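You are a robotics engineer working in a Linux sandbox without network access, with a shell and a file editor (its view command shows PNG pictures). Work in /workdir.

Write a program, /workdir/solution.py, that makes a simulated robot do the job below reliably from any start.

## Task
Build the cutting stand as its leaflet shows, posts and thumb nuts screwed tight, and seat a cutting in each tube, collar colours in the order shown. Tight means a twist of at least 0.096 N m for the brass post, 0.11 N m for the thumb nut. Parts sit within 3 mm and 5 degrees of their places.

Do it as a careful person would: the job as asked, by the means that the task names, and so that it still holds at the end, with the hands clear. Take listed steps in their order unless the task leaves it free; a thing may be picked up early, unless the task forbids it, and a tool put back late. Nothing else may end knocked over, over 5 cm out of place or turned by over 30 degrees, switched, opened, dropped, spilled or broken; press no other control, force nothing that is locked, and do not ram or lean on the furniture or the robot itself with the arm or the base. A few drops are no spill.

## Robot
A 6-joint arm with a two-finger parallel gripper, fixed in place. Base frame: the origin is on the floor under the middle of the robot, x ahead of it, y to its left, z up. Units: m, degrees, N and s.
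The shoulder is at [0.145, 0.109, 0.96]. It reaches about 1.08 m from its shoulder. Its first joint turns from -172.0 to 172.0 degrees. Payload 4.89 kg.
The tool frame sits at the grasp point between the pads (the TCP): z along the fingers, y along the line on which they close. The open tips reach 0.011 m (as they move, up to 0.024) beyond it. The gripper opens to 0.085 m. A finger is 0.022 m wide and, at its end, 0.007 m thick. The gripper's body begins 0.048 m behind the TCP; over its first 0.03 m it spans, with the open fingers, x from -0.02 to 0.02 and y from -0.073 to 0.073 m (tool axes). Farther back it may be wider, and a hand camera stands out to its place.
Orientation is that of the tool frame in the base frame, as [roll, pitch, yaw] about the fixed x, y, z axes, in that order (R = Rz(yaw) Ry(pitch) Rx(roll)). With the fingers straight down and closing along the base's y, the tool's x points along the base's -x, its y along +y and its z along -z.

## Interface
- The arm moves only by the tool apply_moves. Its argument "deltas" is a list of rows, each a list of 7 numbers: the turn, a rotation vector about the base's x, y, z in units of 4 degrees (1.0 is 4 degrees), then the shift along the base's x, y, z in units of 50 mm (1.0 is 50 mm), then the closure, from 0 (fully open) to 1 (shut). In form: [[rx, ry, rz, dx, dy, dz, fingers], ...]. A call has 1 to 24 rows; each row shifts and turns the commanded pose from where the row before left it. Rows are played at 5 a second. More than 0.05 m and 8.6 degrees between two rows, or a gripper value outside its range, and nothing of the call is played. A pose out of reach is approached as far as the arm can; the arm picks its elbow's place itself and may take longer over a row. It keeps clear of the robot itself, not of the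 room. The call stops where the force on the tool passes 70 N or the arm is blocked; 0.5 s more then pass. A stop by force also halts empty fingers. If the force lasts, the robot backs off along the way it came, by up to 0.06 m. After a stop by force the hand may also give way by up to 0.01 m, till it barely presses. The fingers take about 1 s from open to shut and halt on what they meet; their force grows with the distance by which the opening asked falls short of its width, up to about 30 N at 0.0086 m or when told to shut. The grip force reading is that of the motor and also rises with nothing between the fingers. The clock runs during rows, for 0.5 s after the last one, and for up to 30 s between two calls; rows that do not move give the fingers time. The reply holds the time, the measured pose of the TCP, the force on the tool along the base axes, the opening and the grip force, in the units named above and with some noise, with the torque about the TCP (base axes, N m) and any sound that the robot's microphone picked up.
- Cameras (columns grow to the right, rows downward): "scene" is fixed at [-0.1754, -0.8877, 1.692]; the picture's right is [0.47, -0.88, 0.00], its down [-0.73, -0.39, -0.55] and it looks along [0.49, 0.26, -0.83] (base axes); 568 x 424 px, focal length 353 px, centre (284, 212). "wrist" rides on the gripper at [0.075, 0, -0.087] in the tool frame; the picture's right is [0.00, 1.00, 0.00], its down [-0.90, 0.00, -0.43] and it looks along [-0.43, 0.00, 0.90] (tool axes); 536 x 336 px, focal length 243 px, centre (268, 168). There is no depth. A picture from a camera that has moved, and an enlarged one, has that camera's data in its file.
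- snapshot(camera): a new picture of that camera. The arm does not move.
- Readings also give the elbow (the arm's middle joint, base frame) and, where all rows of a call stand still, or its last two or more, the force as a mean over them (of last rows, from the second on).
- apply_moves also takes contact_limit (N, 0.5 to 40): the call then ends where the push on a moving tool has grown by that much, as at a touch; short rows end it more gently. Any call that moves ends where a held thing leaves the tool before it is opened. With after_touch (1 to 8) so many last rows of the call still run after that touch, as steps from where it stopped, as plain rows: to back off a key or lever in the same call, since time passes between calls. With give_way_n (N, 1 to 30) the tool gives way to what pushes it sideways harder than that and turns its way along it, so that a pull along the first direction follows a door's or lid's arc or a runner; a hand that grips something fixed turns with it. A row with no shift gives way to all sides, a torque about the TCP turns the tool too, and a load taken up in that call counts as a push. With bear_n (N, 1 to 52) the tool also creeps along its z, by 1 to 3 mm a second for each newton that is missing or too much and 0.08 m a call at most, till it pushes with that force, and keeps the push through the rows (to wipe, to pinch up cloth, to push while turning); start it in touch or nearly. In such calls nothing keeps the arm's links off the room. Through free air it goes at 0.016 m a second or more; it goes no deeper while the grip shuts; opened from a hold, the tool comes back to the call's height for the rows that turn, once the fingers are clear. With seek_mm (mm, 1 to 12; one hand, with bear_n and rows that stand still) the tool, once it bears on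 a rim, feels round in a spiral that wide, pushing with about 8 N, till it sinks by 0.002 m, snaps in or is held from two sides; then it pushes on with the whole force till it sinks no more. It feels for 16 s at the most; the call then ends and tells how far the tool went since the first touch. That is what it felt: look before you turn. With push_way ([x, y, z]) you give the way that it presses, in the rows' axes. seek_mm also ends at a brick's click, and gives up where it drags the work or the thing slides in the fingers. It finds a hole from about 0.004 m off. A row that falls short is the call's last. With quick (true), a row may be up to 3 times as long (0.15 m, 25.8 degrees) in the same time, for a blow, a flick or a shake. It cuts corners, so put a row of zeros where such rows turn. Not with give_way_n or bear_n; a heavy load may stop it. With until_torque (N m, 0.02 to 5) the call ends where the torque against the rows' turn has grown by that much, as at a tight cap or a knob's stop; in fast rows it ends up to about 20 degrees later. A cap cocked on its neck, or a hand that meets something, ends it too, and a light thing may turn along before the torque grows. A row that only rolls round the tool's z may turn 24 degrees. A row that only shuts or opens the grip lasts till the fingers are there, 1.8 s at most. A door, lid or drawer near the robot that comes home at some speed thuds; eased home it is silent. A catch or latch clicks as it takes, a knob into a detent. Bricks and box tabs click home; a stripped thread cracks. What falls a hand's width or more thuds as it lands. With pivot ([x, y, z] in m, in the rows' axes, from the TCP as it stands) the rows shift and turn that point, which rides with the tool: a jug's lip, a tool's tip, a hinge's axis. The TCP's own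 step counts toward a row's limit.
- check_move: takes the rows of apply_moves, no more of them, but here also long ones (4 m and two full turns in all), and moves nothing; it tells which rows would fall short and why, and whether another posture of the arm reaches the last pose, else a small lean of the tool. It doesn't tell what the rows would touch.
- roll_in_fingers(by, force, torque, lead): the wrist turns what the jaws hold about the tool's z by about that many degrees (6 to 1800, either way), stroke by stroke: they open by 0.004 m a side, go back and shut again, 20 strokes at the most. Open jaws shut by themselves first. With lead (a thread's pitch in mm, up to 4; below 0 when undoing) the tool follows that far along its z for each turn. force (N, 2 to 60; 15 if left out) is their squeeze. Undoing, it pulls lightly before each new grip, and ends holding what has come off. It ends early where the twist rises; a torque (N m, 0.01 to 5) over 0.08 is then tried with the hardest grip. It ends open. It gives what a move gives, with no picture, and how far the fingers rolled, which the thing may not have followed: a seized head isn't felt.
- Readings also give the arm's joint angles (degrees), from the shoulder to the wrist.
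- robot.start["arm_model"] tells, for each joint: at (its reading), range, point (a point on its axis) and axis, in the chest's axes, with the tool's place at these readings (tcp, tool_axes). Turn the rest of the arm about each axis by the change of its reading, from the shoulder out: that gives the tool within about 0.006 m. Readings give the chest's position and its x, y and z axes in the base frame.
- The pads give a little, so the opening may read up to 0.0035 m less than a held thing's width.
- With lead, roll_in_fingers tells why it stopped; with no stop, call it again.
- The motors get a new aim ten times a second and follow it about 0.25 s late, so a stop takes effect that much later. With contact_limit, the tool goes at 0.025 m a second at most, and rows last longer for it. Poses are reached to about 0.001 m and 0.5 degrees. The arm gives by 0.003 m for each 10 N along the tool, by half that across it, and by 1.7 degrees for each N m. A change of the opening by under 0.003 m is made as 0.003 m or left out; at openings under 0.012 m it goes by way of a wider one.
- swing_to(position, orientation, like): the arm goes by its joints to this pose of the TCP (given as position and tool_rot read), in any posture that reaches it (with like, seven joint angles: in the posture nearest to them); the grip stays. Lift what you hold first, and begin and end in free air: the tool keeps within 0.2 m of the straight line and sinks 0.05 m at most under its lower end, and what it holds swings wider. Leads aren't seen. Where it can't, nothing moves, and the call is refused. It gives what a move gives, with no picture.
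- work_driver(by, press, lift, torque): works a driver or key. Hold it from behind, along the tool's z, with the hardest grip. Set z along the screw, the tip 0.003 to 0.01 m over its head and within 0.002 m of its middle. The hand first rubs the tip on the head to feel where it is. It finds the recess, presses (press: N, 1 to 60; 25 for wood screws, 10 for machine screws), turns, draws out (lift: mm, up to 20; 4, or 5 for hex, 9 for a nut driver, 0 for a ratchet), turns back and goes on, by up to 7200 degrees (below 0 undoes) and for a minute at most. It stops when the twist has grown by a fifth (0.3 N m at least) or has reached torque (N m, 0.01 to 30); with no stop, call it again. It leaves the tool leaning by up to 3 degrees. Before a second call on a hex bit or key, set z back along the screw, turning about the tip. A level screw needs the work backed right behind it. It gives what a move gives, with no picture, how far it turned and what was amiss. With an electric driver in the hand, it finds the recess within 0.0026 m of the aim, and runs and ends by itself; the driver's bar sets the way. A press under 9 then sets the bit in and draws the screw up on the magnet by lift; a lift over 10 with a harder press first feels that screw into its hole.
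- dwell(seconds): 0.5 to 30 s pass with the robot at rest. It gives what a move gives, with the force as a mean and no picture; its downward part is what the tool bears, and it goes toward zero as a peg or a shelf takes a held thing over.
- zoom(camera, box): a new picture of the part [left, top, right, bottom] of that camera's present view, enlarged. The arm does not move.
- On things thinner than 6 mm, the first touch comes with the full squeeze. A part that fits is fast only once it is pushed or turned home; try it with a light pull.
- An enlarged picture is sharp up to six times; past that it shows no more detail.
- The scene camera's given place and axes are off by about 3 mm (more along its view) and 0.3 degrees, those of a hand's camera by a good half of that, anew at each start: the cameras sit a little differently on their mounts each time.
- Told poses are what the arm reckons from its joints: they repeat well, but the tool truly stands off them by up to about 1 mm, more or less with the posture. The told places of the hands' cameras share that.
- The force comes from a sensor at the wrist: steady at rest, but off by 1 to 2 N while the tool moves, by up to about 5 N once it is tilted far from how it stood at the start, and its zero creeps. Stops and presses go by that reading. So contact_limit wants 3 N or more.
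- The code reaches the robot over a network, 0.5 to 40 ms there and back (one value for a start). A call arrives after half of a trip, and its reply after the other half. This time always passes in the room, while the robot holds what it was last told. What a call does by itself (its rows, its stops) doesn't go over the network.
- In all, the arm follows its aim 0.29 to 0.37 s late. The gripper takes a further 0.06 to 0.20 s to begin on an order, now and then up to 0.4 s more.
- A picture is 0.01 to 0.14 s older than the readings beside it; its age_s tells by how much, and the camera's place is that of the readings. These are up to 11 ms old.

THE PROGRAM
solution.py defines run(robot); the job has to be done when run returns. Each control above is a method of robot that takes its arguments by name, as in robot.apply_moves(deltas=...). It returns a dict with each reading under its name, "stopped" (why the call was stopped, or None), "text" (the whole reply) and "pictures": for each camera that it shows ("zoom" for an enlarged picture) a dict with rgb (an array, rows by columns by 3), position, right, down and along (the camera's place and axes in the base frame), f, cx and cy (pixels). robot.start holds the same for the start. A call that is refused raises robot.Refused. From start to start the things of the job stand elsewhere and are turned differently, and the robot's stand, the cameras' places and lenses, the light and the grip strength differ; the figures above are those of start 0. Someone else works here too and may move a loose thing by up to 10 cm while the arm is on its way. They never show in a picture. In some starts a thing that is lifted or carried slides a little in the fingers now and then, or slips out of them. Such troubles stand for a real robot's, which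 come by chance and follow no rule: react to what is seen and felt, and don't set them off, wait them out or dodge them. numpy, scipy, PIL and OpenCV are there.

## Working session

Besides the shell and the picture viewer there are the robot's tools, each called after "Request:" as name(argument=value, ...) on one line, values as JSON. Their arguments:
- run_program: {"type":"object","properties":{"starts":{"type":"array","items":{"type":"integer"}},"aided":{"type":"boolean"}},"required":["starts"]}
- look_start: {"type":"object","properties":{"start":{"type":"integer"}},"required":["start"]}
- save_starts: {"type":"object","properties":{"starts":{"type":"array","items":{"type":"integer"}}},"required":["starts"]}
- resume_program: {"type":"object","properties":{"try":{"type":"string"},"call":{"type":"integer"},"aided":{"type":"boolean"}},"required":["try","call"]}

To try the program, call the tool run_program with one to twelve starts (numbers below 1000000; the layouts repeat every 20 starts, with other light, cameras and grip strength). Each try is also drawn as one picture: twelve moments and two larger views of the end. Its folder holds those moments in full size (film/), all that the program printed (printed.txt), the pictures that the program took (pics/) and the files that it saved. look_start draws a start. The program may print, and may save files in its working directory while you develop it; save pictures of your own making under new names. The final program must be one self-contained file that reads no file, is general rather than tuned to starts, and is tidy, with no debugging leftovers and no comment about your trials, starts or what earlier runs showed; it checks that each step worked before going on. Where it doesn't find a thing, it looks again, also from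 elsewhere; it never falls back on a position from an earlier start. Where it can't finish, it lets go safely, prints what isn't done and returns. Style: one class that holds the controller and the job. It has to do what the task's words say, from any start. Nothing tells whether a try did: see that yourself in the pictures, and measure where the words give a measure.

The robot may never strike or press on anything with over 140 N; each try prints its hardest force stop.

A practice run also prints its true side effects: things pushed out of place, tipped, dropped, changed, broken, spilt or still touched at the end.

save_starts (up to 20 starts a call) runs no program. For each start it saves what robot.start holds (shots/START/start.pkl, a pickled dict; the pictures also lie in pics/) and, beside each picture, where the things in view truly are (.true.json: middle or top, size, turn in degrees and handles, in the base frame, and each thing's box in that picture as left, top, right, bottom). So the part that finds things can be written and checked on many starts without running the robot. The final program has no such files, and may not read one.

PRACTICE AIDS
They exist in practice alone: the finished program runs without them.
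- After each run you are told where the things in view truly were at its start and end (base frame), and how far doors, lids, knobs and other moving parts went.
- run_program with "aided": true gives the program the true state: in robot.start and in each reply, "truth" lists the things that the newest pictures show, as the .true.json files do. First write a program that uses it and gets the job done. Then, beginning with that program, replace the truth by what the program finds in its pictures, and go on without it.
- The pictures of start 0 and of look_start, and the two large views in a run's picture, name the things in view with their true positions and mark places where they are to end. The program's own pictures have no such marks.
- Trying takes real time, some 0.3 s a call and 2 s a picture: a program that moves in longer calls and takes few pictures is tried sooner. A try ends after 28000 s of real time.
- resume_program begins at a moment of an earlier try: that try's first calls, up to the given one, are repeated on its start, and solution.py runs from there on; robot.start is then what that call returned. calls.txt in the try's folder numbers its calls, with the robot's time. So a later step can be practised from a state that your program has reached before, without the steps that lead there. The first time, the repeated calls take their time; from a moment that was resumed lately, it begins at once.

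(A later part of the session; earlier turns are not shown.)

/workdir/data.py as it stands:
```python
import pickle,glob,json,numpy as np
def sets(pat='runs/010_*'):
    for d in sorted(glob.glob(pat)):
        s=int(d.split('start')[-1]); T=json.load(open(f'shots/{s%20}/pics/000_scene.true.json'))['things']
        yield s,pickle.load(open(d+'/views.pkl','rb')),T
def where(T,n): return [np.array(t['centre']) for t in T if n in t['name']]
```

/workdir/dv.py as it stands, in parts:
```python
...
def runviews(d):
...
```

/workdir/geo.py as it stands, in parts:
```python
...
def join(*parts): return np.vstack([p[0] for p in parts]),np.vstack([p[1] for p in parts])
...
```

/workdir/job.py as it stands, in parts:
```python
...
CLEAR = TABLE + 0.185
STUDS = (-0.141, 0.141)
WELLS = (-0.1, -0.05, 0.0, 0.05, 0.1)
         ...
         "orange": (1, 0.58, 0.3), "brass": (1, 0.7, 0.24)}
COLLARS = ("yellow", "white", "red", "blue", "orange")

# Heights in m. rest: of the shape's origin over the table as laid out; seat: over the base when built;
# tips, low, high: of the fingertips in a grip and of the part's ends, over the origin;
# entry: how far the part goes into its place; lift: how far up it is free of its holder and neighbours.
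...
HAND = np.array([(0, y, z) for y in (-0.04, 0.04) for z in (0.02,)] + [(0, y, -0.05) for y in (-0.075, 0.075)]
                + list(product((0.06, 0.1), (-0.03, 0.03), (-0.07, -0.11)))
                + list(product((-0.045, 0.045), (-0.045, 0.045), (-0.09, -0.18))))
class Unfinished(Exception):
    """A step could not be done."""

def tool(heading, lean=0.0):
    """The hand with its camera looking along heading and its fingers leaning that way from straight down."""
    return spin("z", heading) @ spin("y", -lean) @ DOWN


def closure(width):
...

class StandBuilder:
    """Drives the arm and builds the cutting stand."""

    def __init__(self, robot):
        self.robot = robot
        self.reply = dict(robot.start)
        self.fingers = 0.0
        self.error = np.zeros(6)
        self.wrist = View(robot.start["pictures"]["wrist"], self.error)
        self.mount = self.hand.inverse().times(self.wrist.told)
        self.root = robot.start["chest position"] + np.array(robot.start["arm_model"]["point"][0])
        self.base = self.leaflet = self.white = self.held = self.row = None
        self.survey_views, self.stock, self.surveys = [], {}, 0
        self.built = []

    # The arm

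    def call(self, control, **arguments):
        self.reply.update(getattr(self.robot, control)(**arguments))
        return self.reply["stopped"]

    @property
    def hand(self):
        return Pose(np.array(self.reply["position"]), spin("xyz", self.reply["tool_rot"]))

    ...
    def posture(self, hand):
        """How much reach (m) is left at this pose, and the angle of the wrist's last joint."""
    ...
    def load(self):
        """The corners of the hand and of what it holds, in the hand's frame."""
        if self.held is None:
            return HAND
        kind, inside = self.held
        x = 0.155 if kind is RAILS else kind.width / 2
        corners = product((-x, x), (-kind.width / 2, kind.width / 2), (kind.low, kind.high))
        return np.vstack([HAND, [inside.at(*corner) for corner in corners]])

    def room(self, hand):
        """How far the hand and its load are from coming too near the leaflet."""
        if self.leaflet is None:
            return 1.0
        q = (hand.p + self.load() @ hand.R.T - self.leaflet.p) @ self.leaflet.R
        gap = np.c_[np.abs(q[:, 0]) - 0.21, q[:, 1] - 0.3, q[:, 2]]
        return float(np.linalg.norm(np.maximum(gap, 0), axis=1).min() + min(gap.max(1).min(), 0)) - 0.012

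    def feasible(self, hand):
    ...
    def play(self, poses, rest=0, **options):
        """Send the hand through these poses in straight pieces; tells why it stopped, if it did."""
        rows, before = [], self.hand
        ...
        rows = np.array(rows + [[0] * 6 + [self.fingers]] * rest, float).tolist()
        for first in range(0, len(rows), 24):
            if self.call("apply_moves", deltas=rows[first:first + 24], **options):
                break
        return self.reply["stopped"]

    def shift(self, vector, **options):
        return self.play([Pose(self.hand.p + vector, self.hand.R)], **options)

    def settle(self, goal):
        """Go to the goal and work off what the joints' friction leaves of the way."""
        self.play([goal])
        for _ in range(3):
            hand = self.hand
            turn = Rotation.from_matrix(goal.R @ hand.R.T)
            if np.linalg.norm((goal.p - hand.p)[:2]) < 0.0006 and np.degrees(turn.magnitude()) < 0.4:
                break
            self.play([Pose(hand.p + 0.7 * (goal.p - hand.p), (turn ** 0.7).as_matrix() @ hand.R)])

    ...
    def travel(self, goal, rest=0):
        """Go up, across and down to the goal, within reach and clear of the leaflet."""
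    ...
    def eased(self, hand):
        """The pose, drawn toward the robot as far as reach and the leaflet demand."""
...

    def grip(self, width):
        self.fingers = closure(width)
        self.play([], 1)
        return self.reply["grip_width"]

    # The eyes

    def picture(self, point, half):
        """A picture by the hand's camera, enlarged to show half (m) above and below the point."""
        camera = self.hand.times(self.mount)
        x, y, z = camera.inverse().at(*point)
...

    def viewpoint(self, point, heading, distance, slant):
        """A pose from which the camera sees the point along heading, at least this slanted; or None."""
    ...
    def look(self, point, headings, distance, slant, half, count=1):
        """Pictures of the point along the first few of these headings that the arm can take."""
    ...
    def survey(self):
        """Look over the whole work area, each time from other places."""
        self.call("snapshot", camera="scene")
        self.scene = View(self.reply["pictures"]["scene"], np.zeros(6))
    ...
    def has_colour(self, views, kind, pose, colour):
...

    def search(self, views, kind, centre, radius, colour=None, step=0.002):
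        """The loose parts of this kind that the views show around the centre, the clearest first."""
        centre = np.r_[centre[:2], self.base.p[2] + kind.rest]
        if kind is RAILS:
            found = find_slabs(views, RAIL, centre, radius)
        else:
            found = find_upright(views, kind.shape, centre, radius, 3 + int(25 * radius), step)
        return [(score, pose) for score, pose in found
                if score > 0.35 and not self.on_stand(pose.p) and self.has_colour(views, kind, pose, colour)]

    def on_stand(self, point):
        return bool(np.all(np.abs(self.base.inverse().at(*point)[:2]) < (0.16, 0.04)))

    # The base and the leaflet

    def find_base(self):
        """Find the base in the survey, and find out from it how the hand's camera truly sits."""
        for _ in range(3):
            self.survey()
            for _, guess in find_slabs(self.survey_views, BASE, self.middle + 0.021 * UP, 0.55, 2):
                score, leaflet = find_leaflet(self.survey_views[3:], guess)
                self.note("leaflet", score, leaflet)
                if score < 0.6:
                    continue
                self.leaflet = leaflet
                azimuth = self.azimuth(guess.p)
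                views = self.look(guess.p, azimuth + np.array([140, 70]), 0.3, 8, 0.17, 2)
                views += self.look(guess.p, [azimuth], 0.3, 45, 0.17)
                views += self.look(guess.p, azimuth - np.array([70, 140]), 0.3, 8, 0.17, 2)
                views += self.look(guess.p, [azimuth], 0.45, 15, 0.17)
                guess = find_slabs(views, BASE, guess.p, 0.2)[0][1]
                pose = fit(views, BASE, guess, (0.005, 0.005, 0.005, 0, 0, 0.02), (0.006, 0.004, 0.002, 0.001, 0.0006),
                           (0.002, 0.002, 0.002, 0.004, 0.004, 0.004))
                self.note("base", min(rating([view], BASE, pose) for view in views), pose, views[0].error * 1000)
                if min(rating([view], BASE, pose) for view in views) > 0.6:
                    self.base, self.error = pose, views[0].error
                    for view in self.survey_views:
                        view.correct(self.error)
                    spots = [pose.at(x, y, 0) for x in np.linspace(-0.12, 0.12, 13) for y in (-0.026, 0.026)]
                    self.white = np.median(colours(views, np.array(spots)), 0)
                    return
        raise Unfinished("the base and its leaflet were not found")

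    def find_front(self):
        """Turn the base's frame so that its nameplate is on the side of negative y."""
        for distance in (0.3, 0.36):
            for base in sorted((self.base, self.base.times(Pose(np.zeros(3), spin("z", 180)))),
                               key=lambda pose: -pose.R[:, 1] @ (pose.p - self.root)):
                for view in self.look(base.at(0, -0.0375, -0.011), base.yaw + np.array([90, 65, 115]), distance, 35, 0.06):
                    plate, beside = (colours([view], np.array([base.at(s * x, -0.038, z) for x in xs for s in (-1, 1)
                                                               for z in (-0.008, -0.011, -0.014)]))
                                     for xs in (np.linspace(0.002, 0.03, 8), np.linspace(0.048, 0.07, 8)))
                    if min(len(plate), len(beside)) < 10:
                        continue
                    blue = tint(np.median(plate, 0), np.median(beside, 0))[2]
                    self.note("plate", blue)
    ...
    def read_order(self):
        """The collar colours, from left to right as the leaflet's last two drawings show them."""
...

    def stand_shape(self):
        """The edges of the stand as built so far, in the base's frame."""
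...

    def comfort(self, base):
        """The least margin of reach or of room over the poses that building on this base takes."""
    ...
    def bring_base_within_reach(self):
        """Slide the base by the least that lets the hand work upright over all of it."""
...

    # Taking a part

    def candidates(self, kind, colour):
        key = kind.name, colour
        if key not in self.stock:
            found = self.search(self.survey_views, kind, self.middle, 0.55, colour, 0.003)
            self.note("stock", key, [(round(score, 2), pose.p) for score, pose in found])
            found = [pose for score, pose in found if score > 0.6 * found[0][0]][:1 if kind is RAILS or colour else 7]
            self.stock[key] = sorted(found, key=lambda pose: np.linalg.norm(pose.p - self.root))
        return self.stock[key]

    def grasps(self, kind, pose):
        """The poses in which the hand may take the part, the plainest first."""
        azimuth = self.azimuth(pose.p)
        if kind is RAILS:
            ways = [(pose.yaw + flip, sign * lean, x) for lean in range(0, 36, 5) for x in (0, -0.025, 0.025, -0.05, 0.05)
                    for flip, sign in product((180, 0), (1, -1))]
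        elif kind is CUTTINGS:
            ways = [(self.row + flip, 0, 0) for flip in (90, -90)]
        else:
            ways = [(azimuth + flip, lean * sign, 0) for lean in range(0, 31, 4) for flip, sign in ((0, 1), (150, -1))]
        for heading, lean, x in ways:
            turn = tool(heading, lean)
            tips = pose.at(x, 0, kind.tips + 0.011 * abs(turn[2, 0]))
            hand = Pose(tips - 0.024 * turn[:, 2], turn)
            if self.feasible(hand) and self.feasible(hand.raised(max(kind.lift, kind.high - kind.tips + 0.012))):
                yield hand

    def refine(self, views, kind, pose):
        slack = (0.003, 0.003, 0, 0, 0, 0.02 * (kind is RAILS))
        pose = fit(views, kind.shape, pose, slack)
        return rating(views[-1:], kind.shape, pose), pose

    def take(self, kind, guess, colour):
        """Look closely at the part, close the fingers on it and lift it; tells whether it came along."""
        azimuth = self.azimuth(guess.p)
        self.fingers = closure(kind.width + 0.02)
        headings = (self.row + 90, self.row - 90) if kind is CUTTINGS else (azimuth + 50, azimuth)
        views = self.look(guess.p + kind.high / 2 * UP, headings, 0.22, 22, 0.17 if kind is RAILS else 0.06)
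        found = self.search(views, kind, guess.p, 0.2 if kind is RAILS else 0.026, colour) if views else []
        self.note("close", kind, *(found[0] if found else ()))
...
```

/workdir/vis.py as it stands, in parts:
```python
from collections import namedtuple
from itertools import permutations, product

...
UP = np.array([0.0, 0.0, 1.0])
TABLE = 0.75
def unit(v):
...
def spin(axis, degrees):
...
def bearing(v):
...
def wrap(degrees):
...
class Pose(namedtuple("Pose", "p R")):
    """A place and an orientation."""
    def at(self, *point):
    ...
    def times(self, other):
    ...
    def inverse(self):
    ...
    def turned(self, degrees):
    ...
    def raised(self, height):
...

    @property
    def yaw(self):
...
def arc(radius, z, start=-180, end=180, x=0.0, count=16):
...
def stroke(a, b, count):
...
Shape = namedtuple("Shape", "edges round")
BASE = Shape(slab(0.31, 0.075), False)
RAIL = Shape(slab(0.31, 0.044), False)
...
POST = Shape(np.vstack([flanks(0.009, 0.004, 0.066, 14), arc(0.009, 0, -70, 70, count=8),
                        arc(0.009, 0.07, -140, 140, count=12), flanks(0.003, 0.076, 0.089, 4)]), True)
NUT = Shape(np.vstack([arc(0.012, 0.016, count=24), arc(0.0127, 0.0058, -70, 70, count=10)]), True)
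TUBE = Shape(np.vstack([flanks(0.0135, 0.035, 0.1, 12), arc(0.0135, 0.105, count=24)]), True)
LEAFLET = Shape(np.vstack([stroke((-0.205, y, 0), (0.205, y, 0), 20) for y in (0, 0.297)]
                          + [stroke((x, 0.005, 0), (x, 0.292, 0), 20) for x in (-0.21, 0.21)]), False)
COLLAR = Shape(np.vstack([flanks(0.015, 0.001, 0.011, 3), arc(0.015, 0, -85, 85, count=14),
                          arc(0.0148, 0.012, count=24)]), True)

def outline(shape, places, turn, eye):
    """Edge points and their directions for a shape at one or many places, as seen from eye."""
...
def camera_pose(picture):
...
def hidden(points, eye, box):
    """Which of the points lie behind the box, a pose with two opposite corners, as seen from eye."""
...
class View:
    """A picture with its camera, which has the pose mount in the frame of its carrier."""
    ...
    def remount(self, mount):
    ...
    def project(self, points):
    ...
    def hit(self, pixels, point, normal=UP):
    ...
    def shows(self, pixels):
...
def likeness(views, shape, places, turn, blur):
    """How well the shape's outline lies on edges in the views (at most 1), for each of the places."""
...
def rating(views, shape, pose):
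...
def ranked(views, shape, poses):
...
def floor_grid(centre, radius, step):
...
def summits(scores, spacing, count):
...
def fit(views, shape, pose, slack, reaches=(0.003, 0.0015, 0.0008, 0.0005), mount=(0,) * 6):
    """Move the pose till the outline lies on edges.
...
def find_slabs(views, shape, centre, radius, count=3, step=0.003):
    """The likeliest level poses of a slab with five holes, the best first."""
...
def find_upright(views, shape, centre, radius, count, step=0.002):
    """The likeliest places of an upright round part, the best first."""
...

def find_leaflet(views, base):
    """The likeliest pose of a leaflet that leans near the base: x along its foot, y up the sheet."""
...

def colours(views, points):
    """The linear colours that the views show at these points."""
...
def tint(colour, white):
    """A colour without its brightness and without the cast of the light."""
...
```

View /workdir/view/q1.png

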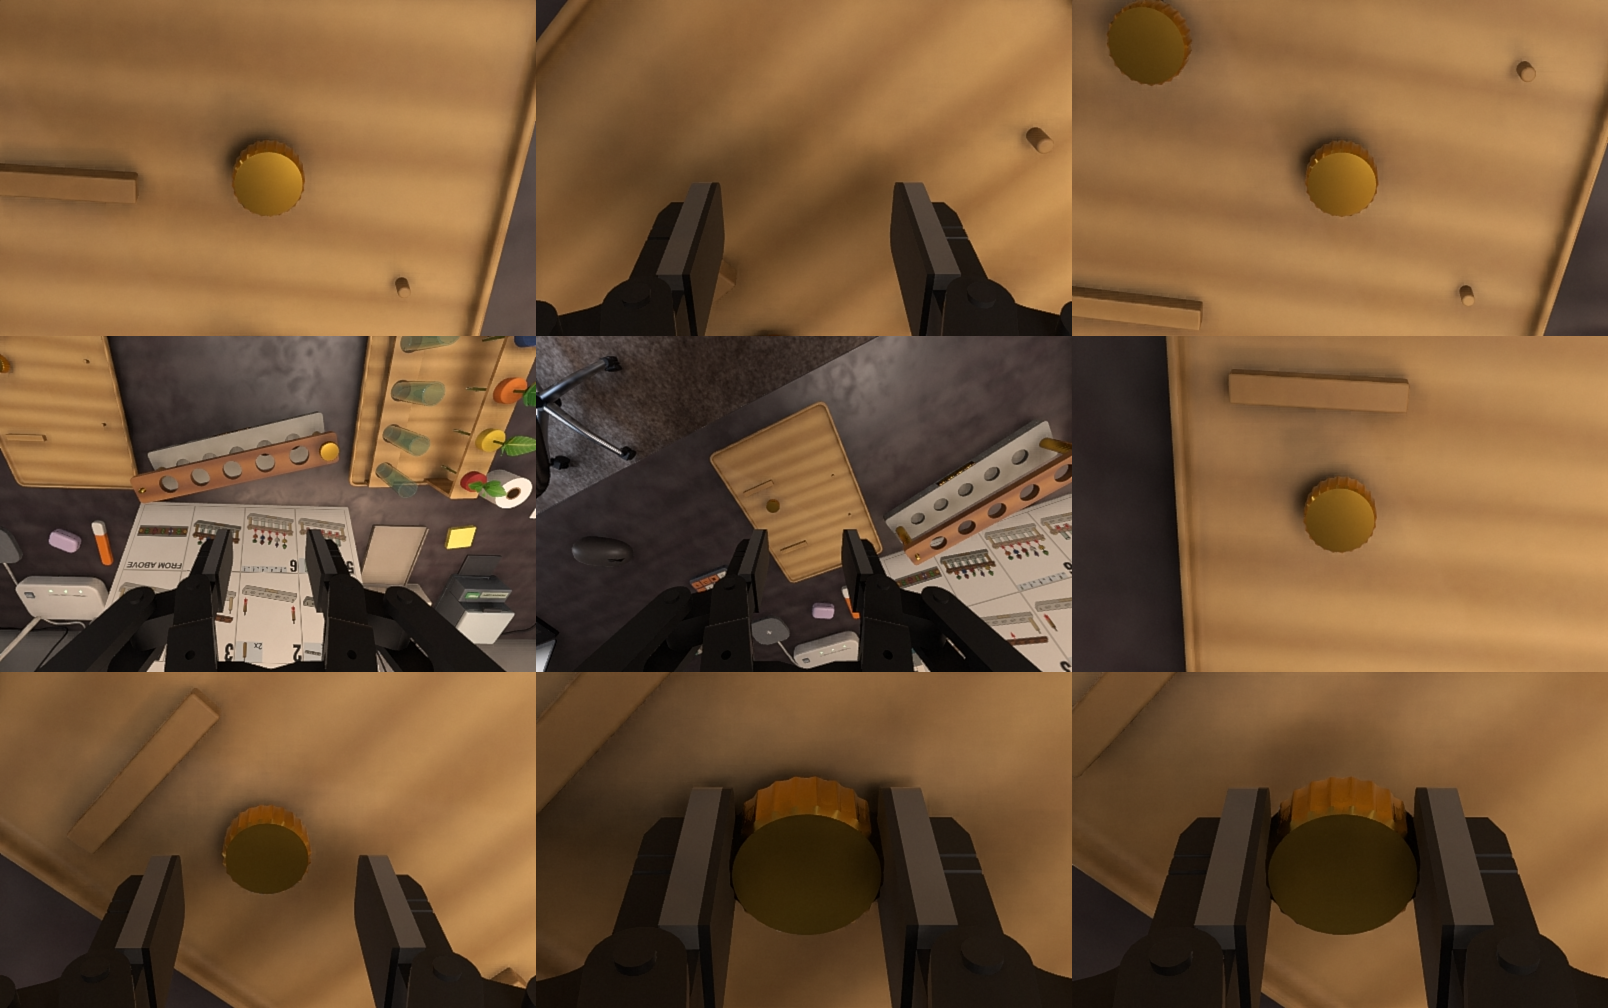

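```bash
cd /workdir && python - <<'E'
s=open('vis.py').read()
old=s[s.index("def find_leaflet"):s.index("def colours")]
new='''def find_turned(views, shape, centre, radius, step, turns, slack, count):
    """The likeliest poses of a shape that may have any of these orientations, the best first."""
    grid = floor_grid(centre, radius, step)
    scores = np.array([likeness(views, shape, grid.reshape(-1, 3), turn, step / 2).reshape(grid.shape[:2])
                       for turn in turns])
    poses = [fit(views, shape, Pose(grid[i, j], turns[k]), slack, (step, step / 2, step / 4, step / 8))
             for k, i, j in summits(scores, 2, count)]
    return ranked(views, shape, poses)


def find_leaflet(views, base):
    """The likeliest pose of a leaflet that leans near the base: x along its foot, y up the sheet."""
    turns = [spin("z", bearing(base.p) - 90 + yaw) @ spin("x", 60) for yaw in range(-60, 61, 4)]
    return find_turned(views, LEAFLET, np.r_[base.p[:2], TABLE + 0.004], 0.42, 0.012, turns,
                       (0.01, 0.003, 0.01, 0.02, 0.05, 0.03), 8)[0]


'''
s=s.replace(old,new)
s=s.replace('''def outline(shape, places''','''SQUEEZED_COLLAR = Shape(COLLAR.edges * (1, 0.85, 1, 1, 0.85, 1), True)


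def outline(shape, places''').replace('''count=24)]), True)


SQUEEZED''','''count=24)]), True)
SQUEEZED''')
open('vis.py','w').write(s)

s=open('job.py').read()
def swap(a,b,new):
    global s
    i=s.index(a); j=s.index(b,i) if b else len(s)
    s=s[:i]+new+s[j:]
swap("# Heights in m.","HAND = ",'''# Lengths in m. half: of the part's length and breadth; rest: height of its origin over the base's top as
# laid out; seat: the same when built; tips, low, high: heights of the fingertips in a grip and of the part's
# ends over the origin; entry: how far it goes into its place; thread: how much of that is screwed;
# lift: how far up it is free of its holder; slide: how far it can slide down and still be held.
Kind = namedtuple("Kind", "name shape skin width half rest seat tips low high entry thread lift slide")
POSTS = Kind("post", POST, stroke((0.009, 0, 0.01), (0.009, 0, 0.06), 12),
             0.018, (0.009, 0.009), 0.002, 0.0, 0.04, 0.0, 0.091, 0.012, 0.004, 0.03, 0.05)
NUTS = Kind("thumb nut", NUT, np.vstack([arc(0.008, 0.016), arc(0.013, 0.01, -60, 60)]),
            0.026, (0.013, 0.013), 0.002, 0.082, 0.004, 0.0, 0.016, 0.009, 0.006, 0.03, 0.011)
RAILS = Kind("rail", RAIL, None,
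             0.044, (0.155, 0.022), 0.022, 0.082, -0.017, -0.012, 0.0, 0.021, 0.0, 0.03, 0.016)
TUBES = Kind("tube", TUBE, None,
             0.027, (0.0135, 0.0135), 0.002, -0.008, 0.092, 0.0, 0.105, 0.09, 0.0, 0.115, 0.012)
CUTTINGS = Kind("cutting", COLLAR, np.vstack([arc(0.015, 0.0065, -70, 70), arc(0.012, 0.013, -90, 90)]),
                0.03, (0.015, 0.03), 0.077, 0.097, 0.002, -0.066, 0.055, 0.066, 0.0, 0.13, 0.008)
Step = namedtuple("Step", "kind x colour")
''')
s=s.replace('''def tool(heading''','''class Slipped(Exception):
    """The held part has moved in the fingers or left them."""


def tool(heading''')
s=s.replace('''class StandBuilder:''','''def bounds(kind):
    return (-kind.half[0], -kind.half[1], kind.low), (*kind.half, kind.high)


def title(step):
    return f"{step.colour or ''} {step.kind.name} at {1000 * step.x:+.0f} mm".strip()


class StandBuilder:''')
swap("        self.error = np.zeros(6)","    # The arm",'''        self.lens = robot.start["pictures"]["wrist"]
        self.mount = self.hand.inverse().times(camera_pose(self.lens))
        self.root = robot.start["chest position"] + np.array(robot.start["arm_model"]["point"][0])
        self.base = self.leaflet = self.white = self.middle = self.row = self.held = self.source = None
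        self.survey_views, self.stock, self.surveys, self.misses = [], {}, 0, 0
        self.steps, self.built = [], []

''')
swap("        x = 0.155 if kind is RAILS","    def room",'''        return np.vstack([HAND, [inside.at(*corner) for corner in product(*zip(*bounds(kind)))]])

''')
swap("        for first in range(0, len(rows), 24):","    def shift",'''        for first in range(0, len(rows), 24):
            if self.call("apply_moves", deltas=rows[first:first + 24], **options):
                break
        return self.reply["stopped"]

''')
swap("    def call(self","    @property",'''    def call(self, control, **arguments):
        self.reply.update(getattr(self.robot, control)(**arguments))
        if self.held and control == "apply_moves" and "left the tool" in (self.reply["stopped"] or ""):
            raise Slipped
        return self.reply["stopped"]

''')
swap("        self.play([], 1)\n","    # The eyes",'''        for _ in range(3):
            if not self.play([], 1):
                break
        return self.reply["grip_width"]

''')
swap("        camera = self.hand.times(self.mount)","    def viewpoint",'''        x, y, z = self.hand.times(self.mount).inverse().at(*point)
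        size, scale = np.array(self.lens["rgb"].shape[1::-1], float), self.lens["f"] / max(z, 0.01)
        extent = size / 2 * np.clip(2 * half * scale / size[1], 1 / 6, 1)
        middle = np.clip([self.lens["cx"] + scale * x, self.lens["cy"] + scale * y], extent, size - extent)
        self.call("zoom", camera="wrist", box=[*(middle - extent).tolist(), *(middle + extent).tolist()])
        return View(self.reply["pictures"]["zoom"], self.hand, self.mount, self.reply["grip_width"])

''')
swap('''        self.call("snapshot", camera="scene")''',"        skew = ",'')
swap("    def search(self","    # The base and the leaflet",'''    def search(self, views, kind, centre, radius, colour=None, step=0.002):
        """The upright parts of this kind that the views show around the centre, the clearest first."""
        if kind is RAILS:
            found = find_slabs(views, RAIL, centre, radius)
        else:
            found = find_upright(views, kind.shape, centre, radius, 3 + int(25 * radius), step)
        return [(score, pose) for score, pose in found if score > 0.4 and self.has_colour(views, kind, pose, colour)]

    def on_stand(self, point):
        return bool(np.all(np.abs(self.base.inverse().at(*point)[:2]) < (0.16, 0.04)))

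''')
swap("    def find_base(self","    def find_front",'''    def find_base(self):
        """Find the leaflet and the base, and find out from the base how the hand's camera truly sits."""
        scene = self.robot.start["pictures"]["scene"]
        scene = View(scene, camera_pose(scene), Pose(np.zeros(3), np.eye(3)))
        self.middle = scene.hit(scene.centre, TABLE * UP)
        for _ in range(4):
            self.survey()
            for _, guess in find_slabs(self.survey_views, BASE, self.middle + 0.021 * UP, 0.55, 2):
                score, leaflet = find_leaflet(self.survey_views[3:], guess)
                self.note("leaflet", score, leaflet)
                if score > 0.6:
                    self.leaflet = leaflet
                    if self.measure_base(guess):
                        return
                    break
        raise Unfinished("the base and its leaflet were not found")

    def measure_base(self, guess):
        azimuth = self.azimuth(guess.p)
        views = self.look(guess.p, azimuth + np.array([140, 70]), 0.3, 8, 0.17, 2)
        views += self.look(guess.p, [azimuth], 0.3, 45, 0.17)
        views += self.look(guess.p, azimuth - np.array([70, 140]), 0.3, 8, 0.17, 2)
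        views += self.look(guess.p, [azimuth], 0.45, 15, 0.17)
        pose = find_slabs(views, BASE, guess.p, 0.2)[0][1]
        self.fingers = closure(0.05)
        for heading in (None, pose.yaw, pose.yaw + 180):
            if heading is not None:
                hand = Pose(pose.raised(0.06).p, tool(heading))
                if not self.feasible(hand):
                    continue
                self.travel(hand, 2)
                views.append(self.picture(pose.p, 1))
            pose = fit(views, BASE, pose, (0.005, 0.005, 0.005, 0, 0, 0.02), (0.006, 0.004, 0.002, 0.001, 0.0006),
                       (0.002, 0.002, 0.002, 0.004, 0.004, 0.004))
            self.note("base", min(rating([view], BASE, pose) for view in views), pose, views[0].mount.p * 1000)
            if min(rating([view], BASE, pose) for view in views) < 0.5:
                return False
        self.base, self.mount = pose, views[0].mount
        for view in self.survey_views:
            view.remount(self.mount)
        spots = [pose.at(x, y, 0) for x in np.linspace(-0.12, 0.12, 13) for y in (-0.026, 0.026)]
        self.white = np.median(colours(views, np.array(spots)), 0)
        return True

''')
s=s.replace("self.base.times(Pose(np.zeros(3), spin(\"z\", 180)))","self.base.turned(180)").replace("base.times(Pose(np.zeros(3), spin(\"z\", 180)))","base.turned(180)")
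swap("    def stand_shape","    def comfort",'''    def seat(self, step):
        return Pose(self.base.at(step.x, 0, step.kind.seat), self.base.R)

    def stand_shape(self, base, view):
        """The edges of the stand as built so far that the view would show, in the base's frame."""
        edges, boxes = [BASE.edges], []
        for kind, x, _ in self.built:
            top = {POSTS.name: arc(0.009, 0.07), RAILS.name: RAIL.edges, NUTS.name: arc(0.012, 0.016)}.get(kind.name)
            if top is not None:
                edges.append(top + (x, 0, kind.seat, 0, 0, 0))
            low, high = bounds(kind)
            low, high = (*low[:2], max(low[2], -0.012)), (*high[:2], 0.068 if kind is POSTS else high[2])
            boxes.append((Pose(base.at(x, 0, kind.seat), base.R), (low, high)))
        if self.held:
            boxes.append((view.carrier.times(self.held[1]), bounds(self.held[0])))
        edges = np.vstack(edges)
        points = base.p + edges[:, :3] @ base.R.T
        shown = view.shows(view.project(points)[None])[0]
        for box in boxes:
            shown &= ~hidden(points, view.eye, box)
        return Shape(edges[shown], False)

    def check_stand(self):
        """Look at the stand from its side, follow it if it has been moved, and return the view."""
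        for attempt, aside in enumerate((0, 0, 0.11, -0.11, 0.11, -0.11)):
            across = sorted(self.base.yaw + np.array([90, -90]), key=lambda h: abs(wrap(h - self.azimuth(self.base.p))))
            headings = np.roll([*across, self.azimuth(self.base.p)], -(attempt // 4))
            for view in self.look(self.base.at(aside, 0, 0.04), headings, 0.34 if attempt else 0.28, 14,
                                  1 if attempt else 0.12):
                guesses = [self.base]
                if attempt:
                    turns = [self.base.turned(yaw).R for yaw in range(-36, 37, 3)]
                    guesses += [pose for _, pose in find_turned([view], self.stand_shape(self.base, view), self.base.p,
                                                                0.13, 0.004, turns, (0.005, 0.005, 0, 0, 0, 0.03), 4)]
                rated = []
                for pose in guesses:
                    shape = self.stand_shape(pose, view)
                    if len(shape.edges) > 25:
                        pose = fit([view], shape, pose, (0.003, 0.003, 0, 0, 0, 0.02))
                        rated.append((rating([view], shape, pose), len(shape.edges), pose))
                score, count, pose = max(rated, key=lambda item: item[0], default=(0, 0, None))
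                self.note("stand", score, count, pose)
                if score > 0.6:
                    self.base = pose
                    return view
        raise Unfinished("the stand is no longer to be seen")

''')
swap("    # Taking a part",None,'''    # Taking a part

    def candidates(self, kind, colour):
        """Where the last survey shows such parts, the nearest first."""
        key = kind.name, colour
        if key not in self.stock:
            centre = np.r_[self.middle[:2], self.base.p[2] + kind.rest]
            found = [item for item in self.search(self.survey_views, kind, centre, 0.55, colour, 0.003)
                     if not self.on_stand(item[1].p)]
            self.note("stock", key, [(round(score, 2), pose.p) for score, pose in found])
            wanted = 1 if colour else sum(step.kind is kind and step not in self.built for step in self.steps)
            self.stock[key] = sorted((pose for _, pose in found[:wanted]),
                                     key=lambda pose: np.linalg.norm(pose.p - self.root))
            self.stock[key] += [pose for _, pose in found[wanted:wanted + 2]]
        return self.stock[key]

    def find_row(self):
        """The way that the row of cuttings runs, away from the robot; their leaves stand across it."""
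        for _ in range(3):
            places = np.array([pose.p for colour in COLLARS for pose in self.candidates(CUTTINGS, colour)[:1]])
            for a, b in permutations(places, 2):
                way = unit(b - a)
                if way @ (a - self.root) > 0 and np.sum(np.abs(np.cross(places - a, way)[:, 2]) < 0.006) > 3:
                    inline = places[np.abs(np.cross(places - a, way)[:, 2]) < 0.006]
                    line = np.linalg.svd(inline - inline.mean(0))[2][0]
                    self.row = bearing(line * np.sign(line @ way))
                    return
            self.survey()
        raise Unfinished("the row of cuttings was not found")

    def grasps(self, kind, pose):
        """The poses in which the hand may take the part, the plainest first."""
        azimuth = self.azimuth(pose.p)
        if kind is RAILS:
            ways = [(pose.yaw + flip, sign * lean, x) for lean in range(0, 36, 5)
                    for x in (0, -0.025, 0.025, -0.05, 0.05) for flip, sign in product((180, 0), (1, -1))]
        elif kind is CUTTINGS:
            over = self.base.at(0, 0, kind.seat + 0.1)
            flips = sorted((90, -90), key=lambda flip: abs(self.posture(Pose(over, tool(self.base.yaw + flip)))[1]))
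            ways = [(pose.yaw + flip, 0, 0) for flip in flips]
        else:
            ways = [(azimuth + (0, 60, -60)[self.misses % 3], 0, 0)]
            ways += [(azimuth + flip, lean * sign, 0) for lean in range(0, 31, 4) for flip, sign in ((0, 1), (150, -1))]
        for heading, lean, x in ways:
            turn = tool(heading, lean)
            tips = pose.at(x, 0, kind.tips + 0.011 * abs(turn[2, 0]))
            hand = Pose(tips - 0.024 * turn[:, 2], turn)
            if self.feasible(hand) and self.feasible(hand.raised(max(kind.lift, kind.high - kind.tips + 0.012))):
                yield hand

    def refine(self, views, kind, pose):
        slack = (0.003, 0.003, 0, 0, 0, 0.02 * (kind is RAILS))
        pose = fit(views, kind.shape, pose, slack)
        return rating(views[-1:], kind.shape, pose), pose

    def close_up(self, kind, pose):
        return self.picture(pose.at(0, 0, kind.high / 2), 0.17 if kind is RAILS else 0.052)

    def take(self, kind, guess, colour):
        """Look closely at the part, close the fingers on it and lift it; tells whether they hold it."""
        azimuth = self.azimuth(guess.p)
        self.fingers = closure(kind.width + 0.02)
        headings = guess.yaw + np.array([0, 180, 90, -90]) if kind is CUTTINGS else (azimuth + 50, azimuth)
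        views = self.look(guess.p + kind.high / 2 * UP, headings, 0.22, 22, 0.17 if kind is RAILS else 0.06)
        found = self.search(views, kind, guess.p, 0.2 if kind is RAILS else 0.026, colour) if views else []
        self.note("close", kind, *(found[0] if found else ()))
        if not found:
            return False
        seen = found[0][1] if kind is RAILS else Pose(found[0][1].p, guess.R)
        hand, drop = next(self.grasps(kind, seen), None), kind.high - kind.tips + 0.01
        if hand is None:
            return False
        self.travel(hand.raised(drop), 2)
        score, pose = self.refine(views + [self.close_up(kind, seen)], kind, seen)
        self.note("over", kind, score, pose)
        if score < 0.4:
            return False
        hand = pose.times(seen.inverse().times(hand))
        self.settle(hand.raised(drop))
        if self.shift((hand.p[2] - self.hand.p[2]) * UP, contact_limit=5):
            self.misses += 1
            self.shift(drop * UP)
            return False
        self.settle(hand)
        inside = self.hand.inverse().times(pose)
        width = self.grip(0.024 if kind is CUTTINGS else 0)
        self.note("grip", kind, width, self.reply["finger_force"], self.reply["ft_force"])
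        if not -0.007 * (kind is CUTTINGS) - 0.003 < width - kind.width < 0.003:
            self.misses += 1
            self.let_go(kind)
            return False
        self.held, self.source = (kind, Pose(inside.p * [1, 0, 1], inside.R)), pose
        self.shift(kind.lift * UP, rest=2)
        self.check_hold()
        return True

    def shows_leaves(self, view, pose):
        stem = np.array([pose.at(0, 0, z) + y * self.hand.R[:, 1] for y in (-0.003, 0, 0.003)
                         for z in np.linspace(0.03, 0.05, 12)])
        tints = np.vstack([tint(colours([view], stem), self.white), np.ones((1, 3))]).astype(np.float32)
        hue, strength, _ = cv2.cvtColor(tints[None], cv2.COLOR_RGB2HSV)[0].T
        return np.mean((strength > 0.3) & (np.abs(hue - 32) > 26)) > 0.33

    def check_hold(self):
        """Make sure that the part is still in the fingers, and follow it if it has slid or tilted in them."""
        kind, inside = self.held
        pose = self.hand.times(inside)
        view = self.picture(pose.at(0, 0, kind.high / 2), 0.17 if kind is RAILS else max(kind.high / 2, 0.028))
        if self.reply["grip_width"] < 0.003 or kind is CUTTINGS and not self.shows_leaves(view, pose):
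            self.note("lost", kind, self.reply["grip_width"])
            self.held = None
            raise Slipped
        shape = SQUEEZED_COLLAR if kind is CUTTINGS else kind.shape
        axis, across = pose.R[:, 2], self.hand.R[:, 1]
        pads = Pose(pose.at(0, 0, kind.tips + 0.006), np.c_[np.cross(across, axis), across, axis])
        shape = Shape(shape.edges - (0, 0, kind.tips + 0.006, 0, 0, 0), shape.round)
        slides, guesses = np.arange(-0.003, kind.slide, 0.0007), []
        for tilt in range(-12, 13, 3) if kind.high - kind.low > 0.05 or kind is RAILS else (0,):
            turn = pads.R @ spin("y", tilt)
            places = pads.p - slides[:, None] * turn[:, 2]
            guesses.append(Pose(places[likeness([view], shape, places, turn, 0.0005).argmax()], turn))
        same = rating([view], shape, fit([view], shape, pads, (0.0005, 0.0005, 0.0005, 0, 0, 0), (0.0015, 0.0007)))
        score, moved = ranked([view], shape, [fit([view], shape, guess, (0.0003, 0.0005, 0.002, 0, 0.03, 0))
                                              for _, guess in ranked([view], shape, guesses)[:3]])[0]
        change = pads.inverse().times(moved)
        adopt = score > max(same + 0.12, 0.5) and (abs(change.p[2]) > 0.002 or abs(change.R[0, 2]) > 0.025)
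        self.note("held", kind, same, score, change.p * 1000, float(np.degrees(change.R[0, 2])), "ADOPT" * adopt, pose)
        if adopt:
            pose = moved.times(pads.inverse().times(pose))
            self.held = kind, self.hand.inverse().times(pose)

    def fetch(self, kind, colour):
        for _ in range(4):
            stock = self.candidates(kind, colour)
            while stock:
                guess = stock.pop(0)
                if self.take(kind, guess.turned(self.row) if kind is CUTTINGS else guess, colour):
                    return
            self.survey()
        raise Unfinished(f"no {colour + ' ' if colour else ''}{kind.name} could be picked up")

    def let_go(self, kind):
        self.held = None
        self.grip(kind.width + (0.008 if kind is CUTTINGS else 0.014))
        self.shift((kind.high - kind.tips + 0.015) * UP, rest=2)

    # Putting a part in its place

    def over_seat(self, step):
        """The pose of the hand that has the held part in its seat."""
        kind, inside = self.held
        yaws = np.array((0, 180))
        if kind not in (RAILS, CUTTINGS):
            own = bearing(inside.R.T[:, 1]) - 90
            yaws = np.array((0, 180, 90, -90) if kind is TUBES else (90, -90, 0, 180)) - own
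        hands = [self.seat(step).turned(yaw).times(inside.inverse()) for yaw in yaws]
        hands = [hand for hand in hands if self.feasible(hand) and self.feasible(hand.raised(kind.entry + 0.02))]
        if not hands:
            raise Unfinished(f"the place of the {title(step)} is out of reach")
        return hands[0] if kind is CUTTINGS else min(hands[:2], key=lambda hand: abs(self.posture(hand)[1]))

    def insert(self, step):
        """Bring the held part over its place and lower it in; tells whether it went in and bears there."""
        kind = step.kind
        self.check_stand()
        self.check_hold()
        self.travel(self.over_seat(step).raised(kind.entry + 0.022), 2)
        self.check_hold()
        hand = self.over_seat(step)
        down = hand.p[2] + kind.thread
        self.settle(hand.raised(kind.entry + 0.008))
        nudges = [(0.0016, 0), (-0.0016, 0), (0, 0.0016), (0, -0.0016), (0.003, 0), (-0.003, 0)]
        for attempt in range(7 if kind is CUTTINGS else 4):
            if attempt and kind is CUTTINGS:
                self.shift(0.005 * UP)
                self.settle(Pose(np.r_[hand.at(*nudges[attempt - 1], 0)[:2], self.hand.p[2]], hand.R))
            if kind is CUTTINGS or attempt < 2:
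                limit = 4 if kind is CUTTINGS else 5 + 5 * attempt
                touched = self.shift((down - 0.009 - self.hand.p[2]) * UP, contact_limit=limit)
            else:
                self.call("apply_moves", deltas=[[0] * 6 + [self.fingers]] * 3, bear_n=8, seek_mm=2 * attempt,
                          push_way=[0, 0, -1])
            self.note("lowered", kind, attempt, self.hand.p - hand.p, self.reply["ft_force"], bool(touched))
            height = self.hand.p[2] - down
            if height < 0.0018:
                if touched and height > (-0.0028 if kind.thread else -0.007):
                    return True
                break
        self.shift((hand.p[2] + kind.entry + 0.02 - self.hand.p[2]) * UP)
        return False

    def is_tight(self):
        """Twist the gripped post or nut a little further; tells whether it resists as it must."""
        self.grip(0)
        twists = []
        for _ in range(14):
            self.play([Pose(self.hand.p, spin("z", -0.6) @ self.hand.R)], 2)
            twists.append(self.reply["torque"][2])
            if twists[-1] > TIGHT:
                break
        self.note("twist", twists)
        return twists[-1] > TIGHT

    def screw(self, step):
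        """Turn the post or nut that sits on its thread down till it is tight."""
        kind, seat = step.kind, self.seat(step)
        hand = Pose(seat.raised(kind.tips + 0.024 + kind.thread).p, tool(bearing(self.hand.R[:, 1]) - 90))
        gripped, self.held = self.held, None
        if not gripped or self.hand.R[2, 2] > -0.9995 or abs(self.hand.p[2] - hand.p[2]) > 0.0025:
            if gripped:
                self.let_go(kind)
            self.fingers = closure(kind.width + 0.014)
            over = hand.raised(kind.high - kind.tips + 0.008)
            if np.linalg.norm(over.p - self.hand.p) > 0.06:
                self.travel(over)
            self.settle(over)
            self.shift((hand.p[2] - self.hand.p[2]) * UP, contact_limit=5)
        for _ in range(7):
            stopped = self.call("roll_in_fingers", by=1440, force=15, torque=0.2, lead=1.0)
            self.note("rolled", kind, self.reply["fingers rolled"], bool(stopped), self.hand.p - seat.p)
            if stopped and self.is_tight():
                return
        raise Unfinished(f"the {title(step)} does not come tight")

    def offset(self, step, view):
        """Where the view shows the step's part near its seat, and how far off that is; or None."""
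        seat = self.seat(step)
        if step.kind is RAILS:
            found = [self.refine([view], RAILS, seat)]
        else:
            found = self.search([view], step.kind, seat.p, 0.008, step.colour, 0.001)
        self.note("placed", step.kind, *(found[0] if found else ()), found and (found[0][1].p - seat.p) * 1000)
        if found and found[0][0] > 0.4:
            return np.linalg.norm(found[0][1].p - seat.p)
        return None

    def inspect(self, step):
        """Look at the step's seat from up to two sides; the least offset seen, or None for an empty seat."""
        offsets = []
        self.check_stand()
        for flip in (90, -90):
            headings = self.base.yaw + flip + np.array([0, 35, -35])
            for view in self.look(self.seat(step).at(0, 0, step.kind.high / 2), headings, 0.2, 24,
                                  0.17 if step.kind is RAILS else 0.052):
                offsets.append(self.offset(step, view))
            if offsets and offsets[-1] is not None and offsets[-1] < IN_PLACE:
                break
        return min((offset for offset in offsets if offset is not None), default=None)

    def finish(self, step):
        """Fasten and release the part that has gone into its seat; tells whether it sits as it should."""
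        if step.kind.thread:
            self.screw(step)
        self.let_go(step.kind)
        offset = self.offset(step, self.close_up(step.kind, self.seat(step)))
        if offset is None or offset > IN_PLACE:
            offset = self.inspect(step)
        if offset is not None and offset < IN_PLACE:
            return True
        if step.kind.thread:
            raise Unfinished(f"the {title(step)} is tight but not seen in its place")
        if offset is not None:
            self.take(step.kind, self.seat(step), step.colour)
        return False

    def recover(self, step):
        """After a slip: go on with the part if it is still held, else look where it may have come down.

        Tells whether it has dropped into its seat.
        """
        if self.held:
            self.play([], 3)
            self.check_hold()
            return False
        self.fingers = closure(step.kind.width + 0.02)
        over_seat = np.linalg.norm((self.hand.p - self.seat(step).p)[:2]) < 0.03
        if over_seat and self.inspect(step) is not None:
            return True
        if not self.take(step.kind, self.source, step.colour):
            self.survey()
        return False

    def mount_part(self, step):
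        slipped = False
        for _ in range(10):
            try:
                seated = slipped and self.recover(step)
                slipped = False
                if not seated and not self.held:
                    self.fetch(step.kind, step.colour)
                if (seated or self.insert(step)) and self.finish(step):
                    self.built.append(step)
                    return
            except Slipped:
                self.note("SLIPPED", step.kind, self.hand.p)
                slipped = True
        raise Unfinished(f"the {title(step)} does not go into its place")

    # The job

    def build(self):
        self.find_base()
        self.find_front()
        order = self.read_order()
        for kind, places in ((POSTS, STUDS), (RAILS, (0.0,)), (NUTS, STUDS), (TUBES, WELLS)):
            self.steps += [Step(kind, x, None) for x in places]
        cuttings = [Step(CUTTINGS, x, colour) for x, colour in zip(WELLS, order)]
        self.steps += cuttings
        self.bring_base_within_reach()
        for step in self.steps:
            if step is cuttings[0]:
                self.find_row()
            self.mount_part(step)
        for step in cuttings:
            offset = self.offset(step, self.check_stand()) if step is cuttings[0] else None
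        self.travel(self.hand.raised(0.02))

    def withdraw(self):
        """Put a held part back where it came from, and take the hand clear."""
        try:
            if self.held:
                kind, inside = self.held
                self.travel(self.source.times(inside.inverse()).raised(kind.lift + 0.01))
                self.shift(-(kind.lift + 0.02) * UP, contact_limit=5)
                self.let_go(kind)
        except (Slipped, Unfinished):
            self.held = None
        if self.hand.p[2] < CLEAR + 0.05:
            self.grip(min(self.reply["grip_width"] + 0.012, 0.085))
            self.shift((CLEAR + 0.06 - self.hand.p[2]) * UP)

    def work(self):
        try:
            self.build()
            print("The stand is built and the five cuttings are seated.")
        except (Unfinished, Slipped, self.robot.Refused) as trouble:
            left = [title(step) for step in self.steps if step not in self.built]
            print(f"Not finished: {trouble}. Not done: {', '.join(left) if self.steps else 'everything'}.")
        self.withdraw()

    def note(self, *items):
        pass
''')
s=s.replace('COLLARS = ("yellow", "white", "red", "blue", "orange")\n','COLLARS = ("yellow", "white", "red", "blue", "orange")\nTIGHT = 0.135\nIN_PLACE = 0.0025\n')
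s=s.replace('Kind = namedtuple("Kind", "name shape skin width half rest seat tips low high entry thread lift slide")','''Kind = make_dataclass("Kind", "name shape skin width half rest seat tips low high entry thread lift slide".split(),
                      eq=False)''')
s=s.replace('''        for step in cuttings:
            offset = self.offset(step, self.check_stand()) if step is cuttings[0] else None
        self.travel(self.hand.raised(0.02))
''','''        view = self.check_stand()
        for step in cuttings:
            offset = self.offset(step, view)
            if offset is None or offset > IN_PLACE:
                offset = self.inspect(step)
            if offset is None or offset > IN_PLACE:
                self.built.remove(step)
                if offset is not None:
                    self.take(CUTTINGS, self.seat(step), step.colour)
                self.mount_part(step)
''')
open('job.py','w').write(s)
s=open('vis.py').read()
s=s.replace("from itertools","from dataclasses import make_dataclass\nfrom itertools")
open('vis.py','w').write(s)
E
cat > hooks.py <<'E'


import sys, pickle, traceback, time
np.set_printoptions(precision=4, suppress=True, linewidth=200)
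NAMES = {"post": ("post", 0.0455), "thumb nut": ("nut", 0.008), "rail": ("rail", -0.006), "tube": ("glass", 0.0525), "cutting": ("cutting", -0.007)}


class Dev(StandBuilder):
    def __init__(self, robot):
        self.n = 0; self.truth = []; self.log = open("log.txt", "w", buffering=1); self.views = []; self.last = {}
        super().__init__(robot)

    def call(self, control, **a):
        self.n += 1
        robot, me = self.robot, self
        class Spy:
            def __getattr__(s, name):
                def f(**a):
                    r = getattr(robot, name)(**a)
                    if r.get("pictures"): me.truth = r.get("truth") or []
                    odd = {k: str(r[k])[:70] for k in ("stopped", "heard", "the tool went since the first touch") if r.get(k)}
                    if "contact_limit" in a and "left" not in odd.get("stopped", "") or name == "roll_in_fingers": odd.pop("stopped", None)
                    if odd or "reach" in r["text"]: print("   !", me.n, name, odd, "REACH" if "reach" in r["text"] else "", r.get("position"), r.get("ft_force"), r.get("grip_width"), file=me.log)
                    return r
                return f
        self.robot = Spy()
        try:
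            return super().call(control, **a)
        finally:
            self.robot = robot

    def picture(self, point, half):
        v = super().picture(point, half)
        self.views.append(dict(n=self.n, pic=self.reply["pictures"]["zoom"], hand=tuple(self.hand), w=self.reply["grip_width"], truth=self.truth, mount=tuple(self.mount),
                               held=self.held and (self.held[0].name, tuple(self.held[1])), base=self.base and tuple(self.base), white=self.white, built=[(s.kind.name, s.x, s.colour) for s in self.built]))
        return v

    def note(self, *items):
        out = []; kind = next((i for i in items if isinstance(i, Kind)), None)
        for i in items:
            if isinstance(i, Kind): out.append(i.name)
            elif isinstance(i, Pose):
                out.append(f"{i.p} yaw {i.yaw:.1f} tilt {np.degrees(np.arccos(min(1, i.R[2, 2]))):.1f}")
                name, h = NAMES[kind.name] if kind else ("base", -0.005)
                ts = [t for t in self.truth if name in t["name"]]
                if ts and items[0] not in ("leaflet", "slide"):
                    c = i.at(0, 0, h); t = min(ts, key=lambda t: np.linalg.norm(c - t["centre"]))
                    e = (c - t['centre']) * 1000
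                    if items[0] == "held": e = e @ self.hand.R
                    out.append(f"ERR {e.round(1)} tyaw {t['yaw']} ttilt {t['tilt']}")
                    if items[0] == "held": out.append(f"w {self.reply['grip_width']}")
            elif isinstance(i, float): out.append(f"{i:.3f}")
            elif isinstance(i, np.ndarray) and np.abs(i).max() > 0.3 and items[0] in ("held", "placed", "base"): out.append(str(i.round(1)))
            else: out.append(str(i))
        print(self.n, self.reply["time"], *out, file=self.log)


def run(robot):
    b = Dev(robot)
    try:
        b.work()
        print(b.n, "calls", b.reply["time"], "s", round(time.process_time()), "cpu")
    except Exception as e:
        traceback.print_exc(file=b.log); print("CRASH", repr(e), len(b.built), b.n)
    b.call("snapshot", camera="scene"); print("TRUTH", [(t["name"], t["centre"], t["yaw"], t["tilt"]) for t in b.truth], file=b.log)
    pickle.dump(b.views, open("views.pkl", "wb"))
E
cat vis.py job.py hooks.py > solution.py; python -m pyflakes solution.py 2>/dev/null | head; python -c "import solution"; cat > q6.py <<'E'
# offline test of the stand check on recorded pictures
from solution import *
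import dv,re,glob
K={k.name:k for k in (POSTS,NUTS,RAILS,TUBES,CUTTINGS)}
steps=[Step(k,x,None) for k,p in ((POSTS, STUDS), (RAILS, (0.0,)), (NUTS, STUDS), (TUBES, WELLS),(CUTTINGS,WELLS)) for x in p]
for d in sorted(glob.glob('runs/012_*')):
    V=dv.runviews(d[5:]); b=StandBuilder.__new__(StandBuilder); b.built=[]; b.held=None; out=[]; sign=None; base=None
    for l in open(d+'/log.txt'):
        m=re.match(r'(\d+) \S+ held0 (thumb nut|\w+) \S+ \[(.*?)\] yaw (\S+)',l)
        if m: b.held=K[m[2]],V[int(m[1])].hand.inverse().times(Pose(np.array(m[3].split(),float),spin('z',float(m[4])+90*(m[2]=='cutting'))))
        if ' placed ' in l: b.built.append(steps[len(b.built)]); b.held=None
        m=re.match(r'(\d+) \S+ stand (\S+) \[(.*?)\] yaw (\S+).*ERR \[(.*?)\]',l)
        if m:
            v=V[int(m[1])]
            if float(m[2])>.5 or base is None: base=Pose(np.r_[np.array(m[3].split(),float)[:2],v.base.p[2]],spin('z',float(m[4])))
            S=b.stand_shape(base,v)
            if len(S.edges)<5: out.append('--'); continue
            q=fit([v],S,base,(0.003,0.003,0,0,0,0.02))
            out.append('%.2f/%d'%(rating([v],S,q),len(S.edges)))
    print(d[-2:],*out)
E
python q6.py
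```

```text
41 0.98/144 0.93/156 0.81/96 0.82/177 0.80/182 0.81/188 0.80/172 0.78/158 0.79/152 0.77/135 0.75/117 0.72/96 0.73/81 0.75/75 0.71/62 0.84/74 0.83/78 0.81/87
42 0.97/144 0.98/144 0.97/144 0.94/156 0.81/100 0.90/179 0.88/185 0.82/200 0.84/187 0.84/172 0.86/160 0.84/140 0.86/122 0.83/97 0.86/86 0.83/82 0.87/71 0.92/41 0.89/60 0.90/66 0.85/72
43 0.97/144 0.94/156 0.83/98 0.91/177 0.90/183 0.88/187 0.89/173 0.88/159 0.91/152 0.89/134 0.89/119 0.88/99 0.89/83 0.89/76 0.91/62 0.93/37 0.93/50 0.89/60 0.90/71
44 0.97/144 0.93/156 0.79/100 0.89/178 0.86/186 0.83/200 0.85/176 0.84/162 0.84/156 0.83/140 0.85/119 0.87/98 0.88/85 0.87/77 0.86/63 0.94/39 0.90/52 0.85/60 0.86/72
45 0.97/144 0.94/156 0.84/98 0.91/176 0.89/182 0.87/198 0.87/182 0.89/158 0.89/148 0.88/134 0.87/118 0.89/97 0.91/81 0.90/76 0.93/62 0.95/38 0.95/50 0.88/60 0.89/66
47 0.97/144 0.94/156 0.85/100 0.88/179 0.84/186 0.84/190 0.84/188 0.83/172 0.84/158 0.83/144 0.87/120 0.83/99 0.89/84 0.85/78 0.85/89 0.85/96 0.86/99
48 0.97/144 0.94/156 0.82/98 0.89/177 0.87/182 0.83/188 0.83/174 0.83/158 0.84/150 0.84/136 0.82/119 0.85/98 0.85/83 0.87/77 0.79/62 0.83/72 0.86/78 0.86/79
59 0.98/144 0.96/144 0.96/144 0.94/156 0.74/60 0.71/60 0.66/43 0.57/34
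```

```bash
cd /workdir && python - <<'E'
s=open('job.py').read()
s=s.replace('''        self.fingers = closure(kind.width + 0.02)
        headings''','''        self.fingers = closure(kind.width + (0.012 if kind is CUTTINGS else 0.02))
        headings''')
s=s.replace('''        if self.hand.p[2] < CLEAR + 0.05:
            self.grip(min(self.reply["grip_width"] + 0.012, 0.085))
            self.shift((CLEAR + 0.06 - self.hand.p[2]) * UP)
''','''        self.grip(self.reply["grip_width"] + 0.012)
        self.play([self.eased(Pose(np.r_[self.hand.p[:2], z], self.hand.R)) for z in (CLEAR + 0.03, CLEAR + 0.1)
                   if z > self.hand.p[2]])
''')
open('job.py','w').write(s)
E
cat vis.py job.py hooks.py > solution.py; python -c "import solution"
```

```text
(no output)
```

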